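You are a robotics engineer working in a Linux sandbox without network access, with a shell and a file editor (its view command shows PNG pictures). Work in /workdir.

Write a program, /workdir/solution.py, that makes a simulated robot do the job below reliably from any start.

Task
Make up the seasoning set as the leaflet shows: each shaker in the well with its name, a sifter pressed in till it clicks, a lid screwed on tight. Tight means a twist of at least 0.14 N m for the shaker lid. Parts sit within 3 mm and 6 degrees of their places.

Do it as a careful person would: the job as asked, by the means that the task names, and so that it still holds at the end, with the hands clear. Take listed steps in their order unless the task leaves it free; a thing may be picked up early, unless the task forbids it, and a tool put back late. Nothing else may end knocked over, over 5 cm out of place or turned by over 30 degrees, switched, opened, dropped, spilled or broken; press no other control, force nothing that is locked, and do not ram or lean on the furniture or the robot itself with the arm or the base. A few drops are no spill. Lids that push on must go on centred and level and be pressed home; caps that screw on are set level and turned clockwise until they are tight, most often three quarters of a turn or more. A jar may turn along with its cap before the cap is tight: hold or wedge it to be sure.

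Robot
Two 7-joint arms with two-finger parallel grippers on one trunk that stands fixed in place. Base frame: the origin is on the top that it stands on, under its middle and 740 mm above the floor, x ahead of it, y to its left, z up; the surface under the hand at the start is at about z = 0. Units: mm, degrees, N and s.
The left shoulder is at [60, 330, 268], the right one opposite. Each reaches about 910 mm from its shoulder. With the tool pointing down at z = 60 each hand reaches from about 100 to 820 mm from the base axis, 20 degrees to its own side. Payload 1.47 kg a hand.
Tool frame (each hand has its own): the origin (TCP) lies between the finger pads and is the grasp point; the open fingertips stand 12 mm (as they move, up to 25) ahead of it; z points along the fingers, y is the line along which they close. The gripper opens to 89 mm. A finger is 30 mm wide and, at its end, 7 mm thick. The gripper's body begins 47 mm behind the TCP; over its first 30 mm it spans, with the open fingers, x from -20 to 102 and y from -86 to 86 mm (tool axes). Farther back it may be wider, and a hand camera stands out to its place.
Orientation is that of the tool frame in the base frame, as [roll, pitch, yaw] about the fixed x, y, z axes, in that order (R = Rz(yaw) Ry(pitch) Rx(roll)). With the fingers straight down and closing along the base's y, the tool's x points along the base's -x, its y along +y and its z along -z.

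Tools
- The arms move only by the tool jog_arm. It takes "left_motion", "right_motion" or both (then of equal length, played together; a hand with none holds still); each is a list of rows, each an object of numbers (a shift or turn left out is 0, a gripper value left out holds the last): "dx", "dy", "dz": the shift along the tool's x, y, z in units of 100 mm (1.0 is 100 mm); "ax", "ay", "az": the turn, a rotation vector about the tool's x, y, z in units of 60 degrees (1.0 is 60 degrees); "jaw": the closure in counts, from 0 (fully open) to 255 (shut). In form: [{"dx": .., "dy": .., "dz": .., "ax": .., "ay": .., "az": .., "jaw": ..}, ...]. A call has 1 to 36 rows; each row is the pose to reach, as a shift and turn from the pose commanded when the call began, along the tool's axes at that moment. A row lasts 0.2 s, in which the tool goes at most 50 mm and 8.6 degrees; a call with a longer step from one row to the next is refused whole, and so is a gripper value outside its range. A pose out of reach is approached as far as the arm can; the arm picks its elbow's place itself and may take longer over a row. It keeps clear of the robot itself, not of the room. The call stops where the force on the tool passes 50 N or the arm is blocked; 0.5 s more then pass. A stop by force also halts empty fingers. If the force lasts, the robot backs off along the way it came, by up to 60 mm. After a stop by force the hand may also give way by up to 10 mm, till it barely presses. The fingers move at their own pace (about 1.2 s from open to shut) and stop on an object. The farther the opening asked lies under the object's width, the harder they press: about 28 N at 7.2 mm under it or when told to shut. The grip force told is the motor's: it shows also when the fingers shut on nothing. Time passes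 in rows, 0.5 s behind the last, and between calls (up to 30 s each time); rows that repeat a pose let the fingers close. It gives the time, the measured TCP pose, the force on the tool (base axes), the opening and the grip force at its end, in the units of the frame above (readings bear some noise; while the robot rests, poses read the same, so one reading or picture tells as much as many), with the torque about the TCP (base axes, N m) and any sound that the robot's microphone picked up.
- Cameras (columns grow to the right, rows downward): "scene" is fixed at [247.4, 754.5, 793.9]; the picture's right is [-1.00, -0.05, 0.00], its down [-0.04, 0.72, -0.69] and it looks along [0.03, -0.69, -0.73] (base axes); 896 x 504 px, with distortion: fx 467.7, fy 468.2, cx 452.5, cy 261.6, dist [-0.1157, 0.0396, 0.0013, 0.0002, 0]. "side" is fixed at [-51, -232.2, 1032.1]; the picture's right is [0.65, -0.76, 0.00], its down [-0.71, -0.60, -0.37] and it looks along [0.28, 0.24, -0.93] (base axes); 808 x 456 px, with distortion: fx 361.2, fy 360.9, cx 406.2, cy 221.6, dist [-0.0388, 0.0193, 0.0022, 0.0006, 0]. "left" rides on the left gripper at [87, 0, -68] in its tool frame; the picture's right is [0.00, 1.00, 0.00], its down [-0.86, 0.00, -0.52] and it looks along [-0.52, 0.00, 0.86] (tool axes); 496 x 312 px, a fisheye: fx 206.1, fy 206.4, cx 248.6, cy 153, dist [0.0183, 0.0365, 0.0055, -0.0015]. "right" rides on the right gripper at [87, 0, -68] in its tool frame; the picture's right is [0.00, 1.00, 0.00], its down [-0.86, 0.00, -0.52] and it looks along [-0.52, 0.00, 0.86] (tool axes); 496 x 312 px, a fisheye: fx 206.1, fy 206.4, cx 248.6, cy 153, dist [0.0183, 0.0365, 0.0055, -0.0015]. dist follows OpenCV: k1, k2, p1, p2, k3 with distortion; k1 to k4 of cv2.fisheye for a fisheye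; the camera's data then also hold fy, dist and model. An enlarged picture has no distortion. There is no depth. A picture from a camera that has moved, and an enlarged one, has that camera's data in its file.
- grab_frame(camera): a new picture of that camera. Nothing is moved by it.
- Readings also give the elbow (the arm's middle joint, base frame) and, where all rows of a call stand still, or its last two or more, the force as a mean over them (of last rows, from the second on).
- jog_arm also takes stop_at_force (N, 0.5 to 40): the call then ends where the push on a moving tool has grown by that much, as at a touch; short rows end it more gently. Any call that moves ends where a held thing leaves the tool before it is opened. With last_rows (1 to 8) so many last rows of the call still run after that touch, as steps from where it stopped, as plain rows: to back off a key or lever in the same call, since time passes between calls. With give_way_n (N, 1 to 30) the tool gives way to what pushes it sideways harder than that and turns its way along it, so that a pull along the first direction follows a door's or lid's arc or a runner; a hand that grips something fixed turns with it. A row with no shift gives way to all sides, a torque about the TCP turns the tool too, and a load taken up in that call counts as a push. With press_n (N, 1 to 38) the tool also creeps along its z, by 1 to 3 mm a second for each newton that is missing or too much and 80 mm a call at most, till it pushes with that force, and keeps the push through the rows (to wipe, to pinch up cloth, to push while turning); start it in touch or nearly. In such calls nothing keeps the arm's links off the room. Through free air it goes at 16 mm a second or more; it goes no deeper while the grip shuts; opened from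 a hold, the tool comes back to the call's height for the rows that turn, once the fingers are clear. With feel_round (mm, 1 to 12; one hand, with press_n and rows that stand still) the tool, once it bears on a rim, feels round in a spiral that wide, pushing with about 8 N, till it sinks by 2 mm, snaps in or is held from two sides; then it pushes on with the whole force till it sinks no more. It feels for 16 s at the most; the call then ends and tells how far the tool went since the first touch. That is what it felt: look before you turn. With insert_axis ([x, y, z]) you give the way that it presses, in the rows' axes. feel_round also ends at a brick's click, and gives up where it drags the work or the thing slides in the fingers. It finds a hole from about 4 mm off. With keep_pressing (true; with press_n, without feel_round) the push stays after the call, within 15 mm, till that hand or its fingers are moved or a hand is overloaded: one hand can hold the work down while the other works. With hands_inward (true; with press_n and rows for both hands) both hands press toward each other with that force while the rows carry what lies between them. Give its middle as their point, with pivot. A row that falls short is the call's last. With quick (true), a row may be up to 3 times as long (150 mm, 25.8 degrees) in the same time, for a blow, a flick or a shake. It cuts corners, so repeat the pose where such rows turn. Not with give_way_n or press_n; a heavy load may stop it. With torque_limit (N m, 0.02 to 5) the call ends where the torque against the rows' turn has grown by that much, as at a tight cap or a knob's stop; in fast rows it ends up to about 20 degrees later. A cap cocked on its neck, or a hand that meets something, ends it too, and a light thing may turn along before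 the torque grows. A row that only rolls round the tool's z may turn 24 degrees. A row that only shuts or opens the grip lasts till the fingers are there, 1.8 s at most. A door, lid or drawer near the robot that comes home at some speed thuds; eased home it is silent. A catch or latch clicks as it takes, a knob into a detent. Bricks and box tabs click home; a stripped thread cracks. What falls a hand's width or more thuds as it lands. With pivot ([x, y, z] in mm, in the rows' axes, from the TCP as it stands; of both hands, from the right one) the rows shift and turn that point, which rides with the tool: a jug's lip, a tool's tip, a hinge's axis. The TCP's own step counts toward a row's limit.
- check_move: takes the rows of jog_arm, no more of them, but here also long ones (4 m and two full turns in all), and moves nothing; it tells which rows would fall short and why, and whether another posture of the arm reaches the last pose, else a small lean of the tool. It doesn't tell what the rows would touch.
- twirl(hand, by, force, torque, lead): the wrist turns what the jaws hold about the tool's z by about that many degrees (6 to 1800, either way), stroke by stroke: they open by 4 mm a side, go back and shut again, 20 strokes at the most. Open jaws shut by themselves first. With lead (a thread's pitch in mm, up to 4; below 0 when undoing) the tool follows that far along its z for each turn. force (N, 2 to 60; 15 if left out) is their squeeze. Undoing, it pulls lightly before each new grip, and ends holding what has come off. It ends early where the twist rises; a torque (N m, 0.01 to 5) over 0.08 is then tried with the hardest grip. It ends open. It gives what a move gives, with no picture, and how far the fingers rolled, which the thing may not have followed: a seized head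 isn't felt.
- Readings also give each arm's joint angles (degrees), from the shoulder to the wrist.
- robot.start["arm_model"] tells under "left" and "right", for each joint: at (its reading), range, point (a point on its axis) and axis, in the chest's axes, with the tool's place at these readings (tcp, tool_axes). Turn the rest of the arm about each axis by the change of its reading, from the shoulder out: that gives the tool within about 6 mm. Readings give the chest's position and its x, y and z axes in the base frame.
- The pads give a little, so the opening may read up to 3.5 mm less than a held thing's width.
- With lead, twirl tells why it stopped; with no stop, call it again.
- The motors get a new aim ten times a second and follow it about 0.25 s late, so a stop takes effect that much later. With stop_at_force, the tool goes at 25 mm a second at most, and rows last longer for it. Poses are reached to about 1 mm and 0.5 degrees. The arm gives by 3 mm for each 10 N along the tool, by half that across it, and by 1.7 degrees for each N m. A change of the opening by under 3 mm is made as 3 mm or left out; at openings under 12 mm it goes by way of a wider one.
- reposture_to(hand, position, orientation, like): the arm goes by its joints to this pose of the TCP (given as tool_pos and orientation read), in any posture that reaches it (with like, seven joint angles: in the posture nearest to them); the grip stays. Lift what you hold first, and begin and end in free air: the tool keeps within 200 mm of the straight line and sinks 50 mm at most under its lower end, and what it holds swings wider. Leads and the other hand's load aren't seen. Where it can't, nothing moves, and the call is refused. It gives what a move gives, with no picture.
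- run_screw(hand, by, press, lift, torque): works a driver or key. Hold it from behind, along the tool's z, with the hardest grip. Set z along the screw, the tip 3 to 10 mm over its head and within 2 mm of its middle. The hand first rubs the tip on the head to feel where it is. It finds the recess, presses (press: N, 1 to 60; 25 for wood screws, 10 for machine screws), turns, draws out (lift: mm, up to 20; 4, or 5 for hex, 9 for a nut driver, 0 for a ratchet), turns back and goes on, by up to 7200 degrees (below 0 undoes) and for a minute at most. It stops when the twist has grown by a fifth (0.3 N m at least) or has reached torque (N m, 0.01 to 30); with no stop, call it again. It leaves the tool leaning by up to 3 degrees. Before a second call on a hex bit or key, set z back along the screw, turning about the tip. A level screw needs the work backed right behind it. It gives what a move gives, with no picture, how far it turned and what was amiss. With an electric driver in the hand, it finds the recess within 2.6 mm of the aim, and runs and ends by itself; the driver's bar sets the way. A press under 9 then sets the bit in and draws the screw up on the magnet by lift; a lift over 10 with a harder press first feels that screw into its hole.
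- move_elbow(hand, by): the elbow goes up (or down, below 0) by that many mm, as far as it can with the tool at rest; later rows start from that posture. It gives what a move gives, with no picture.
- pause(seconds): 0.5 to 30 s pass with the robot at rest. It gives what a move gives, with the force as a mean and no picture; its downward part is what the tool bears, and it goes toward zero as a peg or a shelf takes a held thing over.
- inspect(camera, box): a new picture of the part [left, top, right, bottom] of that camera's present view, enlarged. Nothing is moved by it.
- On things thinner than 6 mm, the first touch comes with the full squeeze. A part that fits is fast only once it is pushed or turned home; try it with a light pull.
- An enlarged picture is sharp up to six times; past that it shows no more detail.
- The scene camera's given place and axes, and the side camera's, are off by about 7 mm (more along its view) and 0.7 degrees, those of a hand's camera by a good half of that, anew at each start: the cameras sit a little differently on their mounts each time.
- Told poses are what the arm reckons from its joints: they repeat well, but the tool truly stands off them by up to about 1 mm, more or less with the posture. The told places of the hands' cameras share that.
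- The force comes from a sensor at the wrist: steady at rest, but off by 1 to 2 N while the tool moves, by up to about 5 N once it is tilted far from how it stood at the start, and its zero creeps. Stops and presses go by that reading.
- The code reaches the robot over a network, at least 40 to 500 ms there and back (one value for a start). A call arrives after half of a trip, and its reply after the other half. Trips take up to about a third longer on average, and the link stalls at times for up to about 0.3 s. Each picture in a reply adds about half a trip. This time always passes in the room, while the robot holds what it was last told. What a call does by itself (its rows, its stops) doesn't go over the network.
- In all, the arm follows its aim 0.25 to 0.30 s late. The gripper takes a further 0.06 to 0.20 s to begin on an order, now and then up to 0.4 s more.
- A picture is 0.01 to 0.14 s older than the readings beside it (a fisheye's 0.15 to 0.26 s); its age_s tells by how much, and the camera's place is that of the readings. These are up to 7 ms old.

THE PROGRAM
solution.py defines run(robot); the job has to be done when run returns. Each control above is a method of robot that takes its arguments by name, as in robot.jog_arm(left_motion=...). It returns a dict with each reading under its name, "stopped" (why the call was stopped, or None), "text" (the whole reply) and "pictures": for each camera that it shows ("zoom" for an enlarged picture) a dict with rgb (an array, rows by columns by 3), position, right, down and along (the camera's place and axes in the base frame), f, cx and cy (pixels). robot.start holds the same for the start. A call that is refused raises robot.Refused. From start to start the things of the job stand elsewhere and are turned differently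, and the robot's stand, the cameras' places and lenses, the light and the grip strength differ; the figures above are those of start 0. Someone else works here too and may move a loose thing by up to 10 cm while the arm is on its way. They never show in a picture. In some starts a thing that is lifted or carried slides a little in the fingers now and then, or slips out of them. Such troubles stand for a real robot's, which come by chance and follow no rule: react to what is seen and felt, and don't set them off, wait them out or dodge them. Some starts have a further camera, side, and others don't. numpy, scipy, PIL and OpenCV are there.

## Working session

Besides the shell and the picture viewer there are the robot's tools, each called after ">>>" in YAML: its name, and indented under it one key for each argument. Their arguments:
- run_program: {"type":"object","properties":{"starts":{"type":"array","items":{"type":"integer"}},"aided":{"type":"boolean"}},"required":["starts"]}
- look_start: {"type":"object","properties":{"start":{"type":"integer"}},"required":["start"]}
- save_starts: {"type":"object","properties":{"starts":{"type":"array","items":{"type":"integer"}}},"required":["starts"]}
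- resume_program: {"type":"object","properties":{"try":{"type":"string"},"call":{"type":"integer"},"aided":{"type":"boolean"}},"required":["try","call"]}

Start 0 reads:
time: 0.0
left_tool_pos: [380.2, 93.8, 339.6]
left_orientation: [179.7, 0.1, 179.8]
left_wrist_force: [0.0, 0.0, 0.0]
left_wrist_torque: [0.0, 0.0, 0.0]
left_gripper_width: 88.9
left_gripper_force: 0.1
left_joint angles: [37.8, -15.6, -1.0, 114.7, -0.6, 80.9, -143.3]
left_elbow: [38.2, 348.1, 563.9]
right_tool_pos: [406.9, -221.8, 328.0]
right_orientation: [-179.9, 0.0, -179.9]
right_wrist_force: [0.0, 0.0, 0.0]
right_wrist_torque: [0.0, 0.0, 0.0]
right_gripper_width: 88.9
right_gripper_force: 0.0
right_joint angles: [77.8, -35.5, -44.5, 121.4, -24.2, 86.0, -139.1]
right_elbow: [66.2, -473.8, 528.1]
chest position: [-0.2, 0.0, 268.0]
chest axes: [[1.0, 0.0004, 0.0], [-0.0004, 1.0, 0.0], [0.0, 0.0, 1.0]]
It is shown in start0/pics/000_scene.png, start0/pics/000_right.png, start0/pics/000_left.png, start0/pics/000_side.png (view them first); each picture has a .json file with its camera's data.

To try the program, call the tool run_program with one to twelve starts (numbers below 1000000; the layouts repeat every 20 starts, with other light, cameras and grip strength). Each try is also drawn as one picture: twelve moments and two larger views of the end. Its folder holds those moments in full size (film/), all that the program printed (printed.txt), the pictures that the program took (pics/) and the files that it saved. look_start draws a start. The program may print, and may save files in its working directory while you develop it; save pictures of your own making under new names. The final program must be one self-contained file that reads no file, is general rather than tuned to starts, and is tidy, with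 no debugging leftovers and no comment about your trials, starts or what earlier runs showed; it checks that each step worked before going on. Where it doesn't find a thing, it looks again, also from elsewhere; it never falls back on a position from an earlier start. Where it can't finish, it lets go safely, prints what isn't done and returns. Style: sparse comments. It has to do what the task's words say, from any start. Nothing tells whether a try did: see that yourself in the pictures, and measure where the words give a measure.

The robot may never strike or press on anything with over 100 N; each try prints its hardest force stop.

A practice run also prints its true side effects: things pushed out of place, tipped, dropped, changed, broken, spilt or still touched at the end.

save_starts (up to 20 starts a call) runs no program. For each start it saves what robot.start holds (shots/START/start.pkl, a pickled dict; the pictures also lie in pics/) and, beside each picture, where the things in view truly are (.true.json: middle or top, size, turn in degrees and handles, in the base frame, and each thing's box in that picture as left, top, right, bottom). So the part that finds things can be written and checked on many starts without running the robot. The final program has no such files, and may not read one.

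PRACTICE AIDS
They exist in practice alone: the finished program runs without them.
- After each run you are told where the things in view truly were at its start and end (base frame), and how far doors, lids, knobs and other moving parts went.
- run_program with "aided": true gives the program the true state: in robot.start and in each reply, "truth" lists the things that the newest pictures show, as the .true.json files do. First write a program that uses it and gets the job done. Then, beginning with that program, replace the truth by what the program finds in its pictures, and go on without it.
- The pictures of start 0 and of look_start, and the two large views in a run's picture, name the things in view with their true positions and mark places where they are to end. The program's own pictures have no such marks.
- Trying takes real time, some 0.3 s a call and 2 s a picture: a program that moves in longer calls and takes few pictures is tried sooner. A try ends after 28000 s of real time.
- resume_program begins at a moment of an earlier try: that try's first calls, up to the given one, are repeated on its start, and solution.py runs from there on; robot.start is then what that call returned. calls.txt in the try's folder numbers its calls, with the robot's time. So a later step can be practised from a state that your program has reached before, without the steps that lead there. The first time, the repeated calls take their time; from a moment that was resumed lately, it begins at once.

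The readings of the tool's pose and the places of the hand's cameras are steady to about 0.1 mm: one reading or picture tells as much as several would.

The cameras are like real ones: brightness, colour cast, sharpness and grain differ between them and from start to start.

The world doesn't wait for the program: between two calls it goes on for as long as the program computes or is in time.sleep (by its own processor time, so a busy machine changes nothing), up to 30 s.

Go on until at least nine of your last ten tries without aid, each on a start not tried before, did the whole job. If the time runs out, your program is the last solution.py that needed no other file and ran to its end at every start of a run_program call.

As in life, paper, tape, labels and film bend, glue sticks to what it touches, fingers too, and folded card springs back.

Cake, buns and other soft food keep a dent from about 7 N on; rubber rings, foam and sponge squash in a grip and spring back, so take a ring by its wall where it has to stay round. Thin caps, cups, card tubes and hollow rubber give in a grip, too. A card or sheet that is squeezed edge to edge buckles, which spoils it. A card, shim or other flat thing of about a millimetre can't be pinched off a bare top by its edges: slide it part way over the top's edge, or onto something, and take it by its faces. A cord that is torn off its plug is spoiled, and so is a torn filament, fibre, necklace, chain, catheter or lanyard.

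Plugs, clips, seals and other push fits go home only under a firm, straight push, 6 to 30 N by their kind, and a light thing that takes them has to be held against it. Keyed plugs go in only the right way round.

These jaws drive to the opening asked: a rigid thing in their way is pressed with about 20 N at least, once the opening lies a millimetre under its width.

```bash
cd /workdir; ls -laR . | head -50; cat start0/pics/*.json; nproc; python3 --version; python3 -c "import cv2, numpy, scipy; print(cv2.__version__, numpy.__version__, scipy.__version__)"
```

```text
.:
total 16
drwxr-xr-x  4 agent agent 4096 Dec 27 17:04 .
drwxr-xr-x 22 root  root  4096 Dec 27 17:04 ..
drwxr-xr-x  2 agent agent 4096 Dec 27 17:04 pics
drwxr-xr-x  3 agent agent 4096 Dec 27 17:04 start0

./pics:
total 8
drwxr-xr-x 2 agent agent 4096 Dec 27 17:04 .
drwxr-xr-x 4 agent agent 4096 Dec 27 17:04 ..

./start0:
total 12
drwxr-xr-x 3 agent agent 4096 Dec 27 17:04 .
drwxr-xr-x 4 agent agent 4096 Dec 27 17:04 ..
drwxr-xr-x 2 agent agent 4096 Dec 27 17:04 pics

./start0/pics:
total 1692
drwxr-xr-x 2 agent agent   4096 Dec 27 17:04 .
drwxr-xr-x 3 agent agent   4096 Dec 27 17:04 ..
-rw-r--r-- 1 agent agent    264 Jan  1  1970 000_left.json
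-rw-r--r-- 1 agent agent 256562 Jan  1  1970 000_left.png
-rw-r--r-- 1 agent agent    269 Jan  1  1970 000_right.json
-rw-r--r-- 1 agent agent 232549 Jan  1  1970 000_right.png
-rw-r--r-- 1 agent agent    274 Jan  1  1970 000_scene.json
-rw-r--r-- 1 agent agent 676443 Jan  1  1970 000_scene.png
-rw-r--r-- 1 agent agent    275 Jan  1  1970 000_side.json
-rw-r--r-- 1 agent agent 534773 Jan  1  1970 000_side.png
{"position": [294.1, 94.7, 406.9], "right": [0.003, 1.0, 0.0058], "down": [0.855, -0.0056, 0.5187], "along": [0.5187, 0.0033, -0.855], "f": 206.1, "cx": 248.6, "cy": 153.0, "fy": 206.4, "dist": [0.0183, 0.0365, 0.0055, -0.0015], "model": "fisheye", "age_s": 0.188}{"position": [320.2, -223.5, 396.2], "right": [-0.0018, 1.0, -0.0002], "down": [0.8557, 0.0015, 0.5175], "along": [0.5175, 0.0008, -0.8557], "f": 206.1, "cx": 248.6, "cy": 153.0, "fy": 206.4, "dist": [0.0183, 0.0365, 0.0055, -0.0015], "model": "fisheye", "age_s": 0.22}{"position": [247.4, 754.5, 793.9], "right": [-0.9988, -0.0485, 0.0], "down": [-0.0352, 0.7247, -0.6882], "along": [0.0334, -0.6874, -0.7255], "f": 467.7, "cx": 452.5, "cy": 261.6, "fy": 468.2, "dist": [-0.1157, 0.0396, 0.0013, 0.0002, 0], "model": "radial", "age_s": 0.036}{"position": [-51.0, -232.2, 1032.1], "right": [0.6492, -0.7606, 0.0], "down": [-0.7069, -0.6034, -0.3691], "along": [0.2807, 0.2396, -0.9294], "f": 361.2, "cx": 406.2, "cy": 221.6, "fy": 360.9, "dist": [-0.0388, 0.0193, 0.0022, 0.0006, 0], "model": "radial", "age_s": 0.023}2
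Python 3.13.15
4.12.0 2.3.5 1.16.1
```

View /workdir/start0/pics/000_scene.png

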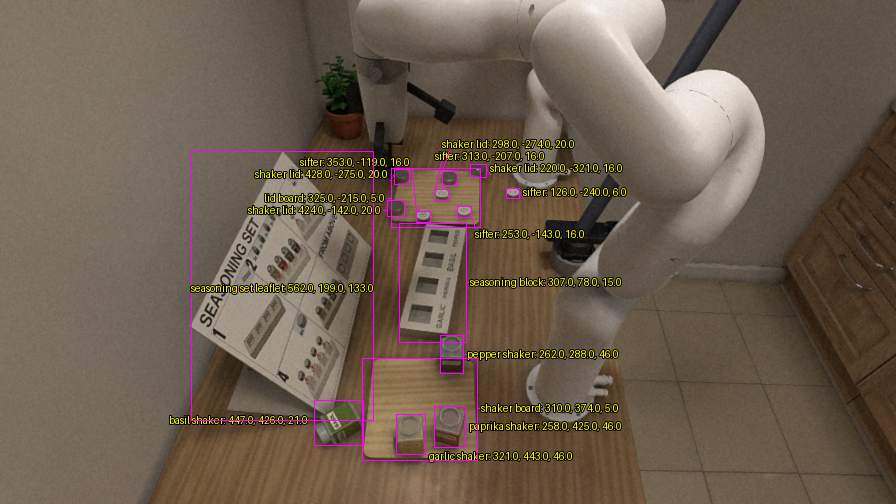

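View /workdir/start0/pics/000_right.png

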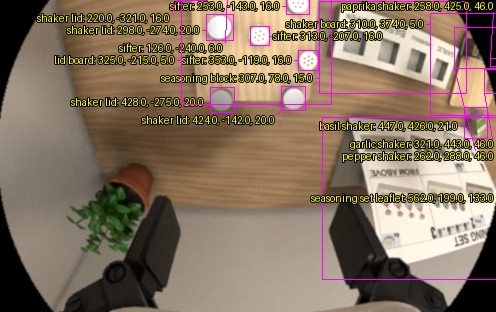

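View /workdir/start0/pics/000_left.png

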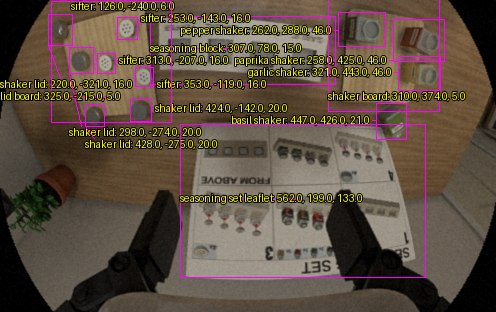

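View /workdir/start0/pics/000_side.png

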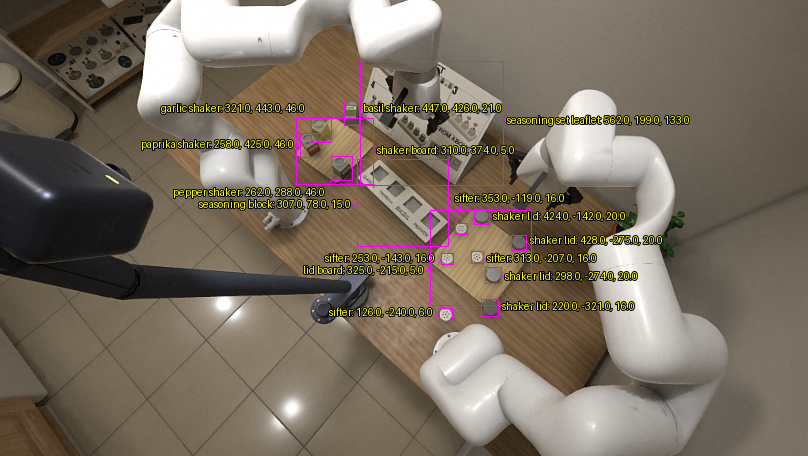

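>>> save_starts:
  starts: [0,1,2,3,4,5,6,7,8,9,10,11,12,13,14,15,16,17,18,19]

```text
shots/0: start.pkl, pics/000_scene.true.json, pics/000_right.true.json, pics/000_left.true.json, pics/000_side.true.json
shots/1: start.pkl, pics/000_scene.true.json, pics/000_right.true.json, pics/000_left.true.json, pics/000_side.true.json
shots/2: start.pkl, pics/000_scene.true.json, pics/000_right.true.json, pics/000_left.true.json, pics/000_side.true.json
shots/3: start.pkl, pics/000_scene.true.json, pics/000_right.true.json, pics/000_left.true.json, pics/000_side.true.json
shots/4: start.pkl, pics/000_scene.true.json, pics/000_right.true.json, pics/000_left.true.json, pics/000_side.true.json
shots/5: start.pkl, pics/000_scene.true.json, pics/000_right.true.json, pics/000_left.true.json, pics/000_side.true.json
shots/6: start.pkl, pics/000_scene.true.json, pics/000_right.true.json, pics/000_left.true.json, pics/000_side.true.json
shots/7: start.pkl, pics/000_scene.true.json, pics/000_right.true.json, pics/000_left.true.json, pics/000_side.true.json
shots/8: start.pkl, pics/000_scene.true.json, pics/000_right.true.json, pics/000_left.true.json, pics/000_side.true.json
shots/9: start.pkl, pics/000_scene.true.json, pics/000_right.true.json, pics/000_left.true.json, pics/000_side.true.json
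shots/10: start.pkl, pics/000_scene.true.json, pics/000_right.true.json, pics/000_left.true.json, pics/000_side.true.json
shots/11: start.pkl, pics/000_scene.true.json, pics/000_right.true.json, pics/000_left.true.json, pics/000_side.true.json
shots/12: start.pkl, pics/000_scene.true.json, pics/000_right.true.json, pics/000_left.true.json, pics/000_side.true.json
shots/13: start.pkl, pics/000_scene.true.json, pics/000_right.true.json, pics/000_left.true.json, pics/000_side.true.json
shots/14: start.pkl, pics/000_scene.true.json, pics/000_right.true.json, pics/000_left.true.json, pics/000_side.true.json
shots/15: start.pkl, pics/000_scene.true.json, pics/000_right.true.json, pics/000_left.true.json, pics/000_side.true.json
shots/16: start.pkl, pics/000_scene.true.json, pics/000_right.true.json, pics/000_left.true.json, pics/000_side.true.json
shots/17: start.pkl, pics/000_scene.true.json, pics/000_right.true.json, pics/000_left.true.json, pics/000_side.true.json
shots/18: start.pkl, pics/000_scene.true.json, pics/000_right.true.json, pics/000_left.true.json, pics/000_side.true.json
shots/19: start.pkl, pics/000_scene.true.json, pics/000_right.true.json, pics/000_left.true.json, pics/000_side.true.json
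```

```bash
cd /workdir; ls -R shots/0; cat shots/0/pics/000_scene.true.json; echo; python3 -c "
import pickle
d=pickle.load(open('shots/0/start.pkl','rb'))
for k,v in d.items():
    if k=='pictures':
        for c,p in v.items(): print(c,{a:(b if a!='rgb' else b.shape) for a,b in p.items()})
    else: print(k,':',v)
"
```

```text
shots/0:
pics
start.pkl

shots/0/pics:
000_left.json
000_left.png
000_left.true.json
000_right.json
000_right.png
000_right.true.json
000_scene.json
000_scene.png
000_scene.true.json
000_side.json
000_side.png
000_side.true.json
{"time_s": 0.0, "things": [{"name": "seasoning block", "centre": [307.0, 78.0, 15.0], "size": [304.0, 96.0, 30.0], "yaw": -95.0, "tilt": 0, "foot_top_z": [0.0, 30.0], "box": [399, 223, 466, 342]}, {"name": "garlic shaker", "centre": [321.0, 443.0, 46.0], "size": [42.0, 42.0, 72.0], "yaw": -81.0, "tilt": 0, "foot_top_z": [10.0, 82.0], "box": [396, 414, 425, 454]}, {"name": "paprika shaker", "centre": [258.0, 425.0, 46.0], "size": [42.0, 42.0, 72.0], "yaw": 78.0, "tilt": 0, "foot_top_z": [10.0, 82.0], "box": [434, 406, 465, 447]}, {"name": "basil shaker", "centre": [447.0, 426.0, 21.0], "size": [42.0, 42.0, 72.0], "yaw": 38.0, "tilt": 90, "foot_top_z": [0.0, 42.0], "box": [314, 400, 363, 445]}, {"name": "pepper shaker", "centre": [262.0, 288.0, 46.0], "size": [42.0, 42.0, 72.0], "yaw": 1.0, "tilt": 0, "foot_top_z": [10.0, 82.0], "box": [440, 335, 463, 373]}, {"name": "sifter", "centre": [253.0, -143.0, 16.0], "size": [34.0, 34.0, 11.0], "yaw": 90.0, "tilt": 0, "foot_top_z": [10.0, 21.0], "box": [457, 206, 471, 217]}, {"name": "sifter", "centre": [126.0, -240.0, 6.0], "size": [34.0, 34.0, 11.0], "yaw": 17.0, "tilt": 0, "foot_top_z": [0.0, 11.0], "box": [506, 188, 519, 198]}, {"name": "sifter", "centre": [353.0, -119.0, 16.0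], "size": [34.0, 34.0, 11.0], "yaw": 60.0, "tilt": 0, "foot_top_z": [10.0, 21.0], "box": [416, 211, 430, 222]}, {"name": "sifter", "centre": [313.0, -207.0, 16.0], "size": [34.0, 34.0, 11.0], "yaw": 110.0, "tilt": 0, "foot_top_z": [10.0, 21.0], "box": [435, 189, 448, 200]}, {"name": "shaker lid", "centre": [220.0, -321.0, 16.0], "size": [42.0, 42.0, 20.0], "yaw": -10.0, "tilt": 20, "foot_top_z": [-3.0, 36.0], "box": [470, 164, 486, 177]}, {"name": "shaker lid", "centre": [298.0, -274.0, 20.0], "size": [42.0, 42.0, 20.0], "yaw": 167.0, "tilt": 0, "foot_top_z": [10.0, 30.0], "box": [442, 171, 457, 185]}, {"name": "shaker lid", "centre": [428.0, -275.0, 20.0], "size": [42.0, 42.0, 20.0], "yaw": 159.0, "tilt": 0, "foot_top_z": [10.0, 30.0], "box": [394, 169, 409, 184]}, {"name": "shaker lid", "centre": [424.0, -142.0, 20.0], "size": [42.0, 42.0, 20.0], "yaw": -61.0, "tilt": 0, "foot_top_z": [10.0, 30.0], "box": [387, 200, 404, 216]}, {"name": "seasoning set leaflet", "centre": [562.0, 199.0, 133.0], "size": [420.0, 193.0, 265.0], "yaw": -90.0, "tilt": 0, "foot_top_z": [0.0, 265.0], "box": [191, 151, 373, 420]}, {"name": "lid board", "centre": [325.0, -215.0, 5.0], "size": [220.0, 220.0, 10.0], "yaw": -90.0, "tilt": 0, "foot_top_z": [0.0, 10.0], "box": [391, 168, 480, 227]}, {"name": "shaker board", "centre": [310.0, 374.0, 5.0], "size": [190.0, 190.0, 10.0], "yaw": -87.0, "tilt": 0, "foot_top_z": [0.0, 10.0], "box": [362, 358, 477, 460]}]}
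stopped : None
text : time: 0.0
left_tool_pos: [380.2, 93.8, 339.6]
left_orientation: [179.7, 0.1, 179.8]
left_wrist_force: [0.0, 0.0, 0.0]
left_wrist_torque: [0.0, 0.0, 0.0]
left_gripper_width: 88.9
left_gripper_force: 0.1
left_joint angles: [37.8, -15.6, -1.0, 114.7, -0.6, 80.9, -143.3]
left_elbow: [38.2, 348.1, 563.9]
right_tool_pos: [406.9, -221.8, 328.0]
right_orientation: [-179.9, 0.0, -179.9]
right_wrist_force: [0.0, 0.0, 0.0]
right_wrist_torque: [0.0, 0.0, 0.0]
right_gripper_width: 88.9
right_gripper_force: 0.0
right_joint angles: [77.8, -35.5, -44.5, 121.4, -24.2, 86.0, -139.1]
right_elbow: [66.2, -473.8, 528.1]
chest position: [-0.2, 0.0, 268.0]
chest axes: [[1.0, 0.0004, 0.0], [-0.0004, 1.0, 0.0], [0.0, 0.0, 1.0]]
time : 0.0
left_tool_pos : [380.2, 93.8, 339.6]
left_orientation : [179.7, 0.1, 179.8]
left_wrist_force : [0.0, 0.0, 0.0]
left_wrist_torque : [0.0, 0.0, 0.0]
left_gripper_width : 88.9
left_gripper_force : 0.1
left_joint angles : [37.8, -15.6, -1.0, 114.7, -0.6, 80.9, -143.3]
left_elbow : [38.2, 348.1, 563.9]
right_tool_pos : [406.9, -221.8, 328.0]
right_orientation : [-179.9, 0.0, -179.9]
right_wrist_force : [0.0, 0.0, 0.0]
right_wrist_torque : [0.0, 0.0, 0.0]
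right_gripper_width : 88.9
right_gripper_force : 0.0
right_joint angles : [77.8, -35.5, -44.5, 121.4, -24.2, 86.0, -139.1]
right_elbow : [66.2, -473.8, 528.1]
chest position : [-0.2, 0.0, 268.0]
chest axes : [[1.0, 0.0004, 0.0], [-0.0004, 1.0, 0.0], [0.0, 0.0, 1.0]]
scene {'position': array([247.4, 754.5, 793.9]), 'right': array([-0.9988, -0.0485,  0.    ]), 'down': array([-0.0352,  0.7247, -0.6882]), 'along': array([ 0.0334, -0.6874, -0.7255]), 'f': 467.7, 'cx': 452.5, 'cy': 261.6, 'fy': 468.2, 'dist': array([-0.1157,  0.0396,  0.0013,  0.0002,  0.    ]), 'model': 'radial', 'age_s': 0.036, 'rgb': (504, 896, 3)}
right {'position': array([ 320.2, -223.5,  396.2]), 'right': array([-1.8e-03,  1.0e+00, -2.0e-04]), 'down': array([0.8557, 0.0015, 0.5175]), 'along': array([ 5.175e-01,  8.000e-04, -8.557e-01]), 'f': 206.1, 'cx': 248.6, 'cy': 153.0, 'fy': 206.4, 'dist': array([ 0.0183,  0.0365,  0.0055, -0.0015]), 'model': 'fisheye', 'age_s': 0.22, 'rgb': (312, 496, 3)}
left {'position': array([294.1,  94.7, 406.9]), 'right': array([0.003 , 1.    , 0.0058]), 'down': array([ 0.855 , -0.0056,  0.5187]), 'along': array([ 0.5187,  0.0033, -0.855 ]), 'f': 206.1, 'cx': 248.6, 'cy': 153.0, 'fy': 206.4, 'dist': array([ 0.0183,  0.0365,  0.0055, -0.0015]), 'model': 'fisheye', 'age_s': 0.188, 'rgb': (312, 496, 3)}
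side {'position': array([ -51. , -232.2, 1032.1]), 'right': array([ 0.6492, -0.7606,  0.    ]), 'down': array([-0.7069, -0.6034, -0.3691]), 'along': array([ 0.2807,  0.2396, -0.9294]), 'f': 361.2, 'cx': 406.2, 'cy': 221.6, 'fy': 360.9, 'dist': array([-0.0388,  0.0193,  0.0022,  0.0006,  0.    ]), 'model': 'radial', 'age_s': 0.023, 'rgb': (456, 808, 3)}
arm_model : {'left': {'at': [37.77, -15.6, -1.01, 114.74, -0.55, 80.93, -143.34], 'range': [[-175.0, 175.0], [-116.0, 118.0], [-175.0, 175.0], [-3.0, 181.0], [-175.0, 175.0], [-95.0, 178.0], [-175.0, 175.0]], 'point': [[60.0, 330.0, 0.0], [60.0, 330.0, 0.0], [-2.3, 378.3, 282.2], [38.2, 348.0, 296.4], [318.9, 138.2, 318.5], [318.9, 138.2, 318.5], [379.9, 93.0, 221.4]], 'axis': [[0.0, 0.0, -1.0], [0.6125, 0.7904, 0.0], [0.2126, -0.1647, -0.9632], [0.5991, 0.8007, -0.0047], [-0.7901, 0.5921, 0.1588], [0.6003, 0.7998, 0.0048], [-0.002, -0.0045, 1.0]], 'slides': [False, False, False, False, False, False, False], 'tcp': [380.2, 93.7, 71.6], 'tool_axes': [[-1.0, 0.004, -0.002], [0.004, 1.0, 0.0046], [0.002, 0.0045, -1.0]]}, 'right': {'at': [77.75, -35.55, -44.49, 121.42, -24.21, 86.0, -139.13], 'range': [[-175.0, 175.0], [-116.0, 118.0], [-175.0, 175.0], [-3.0, 181.0], [-175.0, 175.0], [-95.0, 178.0], [-175.0, 175.0]], 'point': [[60.0, -330.0, 0.0], [60.0, -330.0, 0.0], [23.9, -496.5, 238.4], [66.3, -474.5, 260.2], [348.9, -271.4, 306.7], [348.9, -271.4, 306.7], [406.4, -221.8, 209.7]], 'axis': [[0.0, 0.0, 1.0], [-0.9772, 0.2121, 0.0], [-0.1233, -0.5682, 0.8136], [-0.5762, 0.7085, 0.4075], [0.7538, 0.6533, -0.0702], [-0.655, 0.7556, -0.0018], [0.0008, -0.0017, -1.0]], 'slides': [False, False, False, False, False, False, False], 'tcp': [406.6, -222.0, 59.9], 'tool_axes': [[-1.0, -0.001, -0.0008], [-0.001, 1.0, -0.0017], [0.0008,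 -0.0017, -1.0]]}}
```

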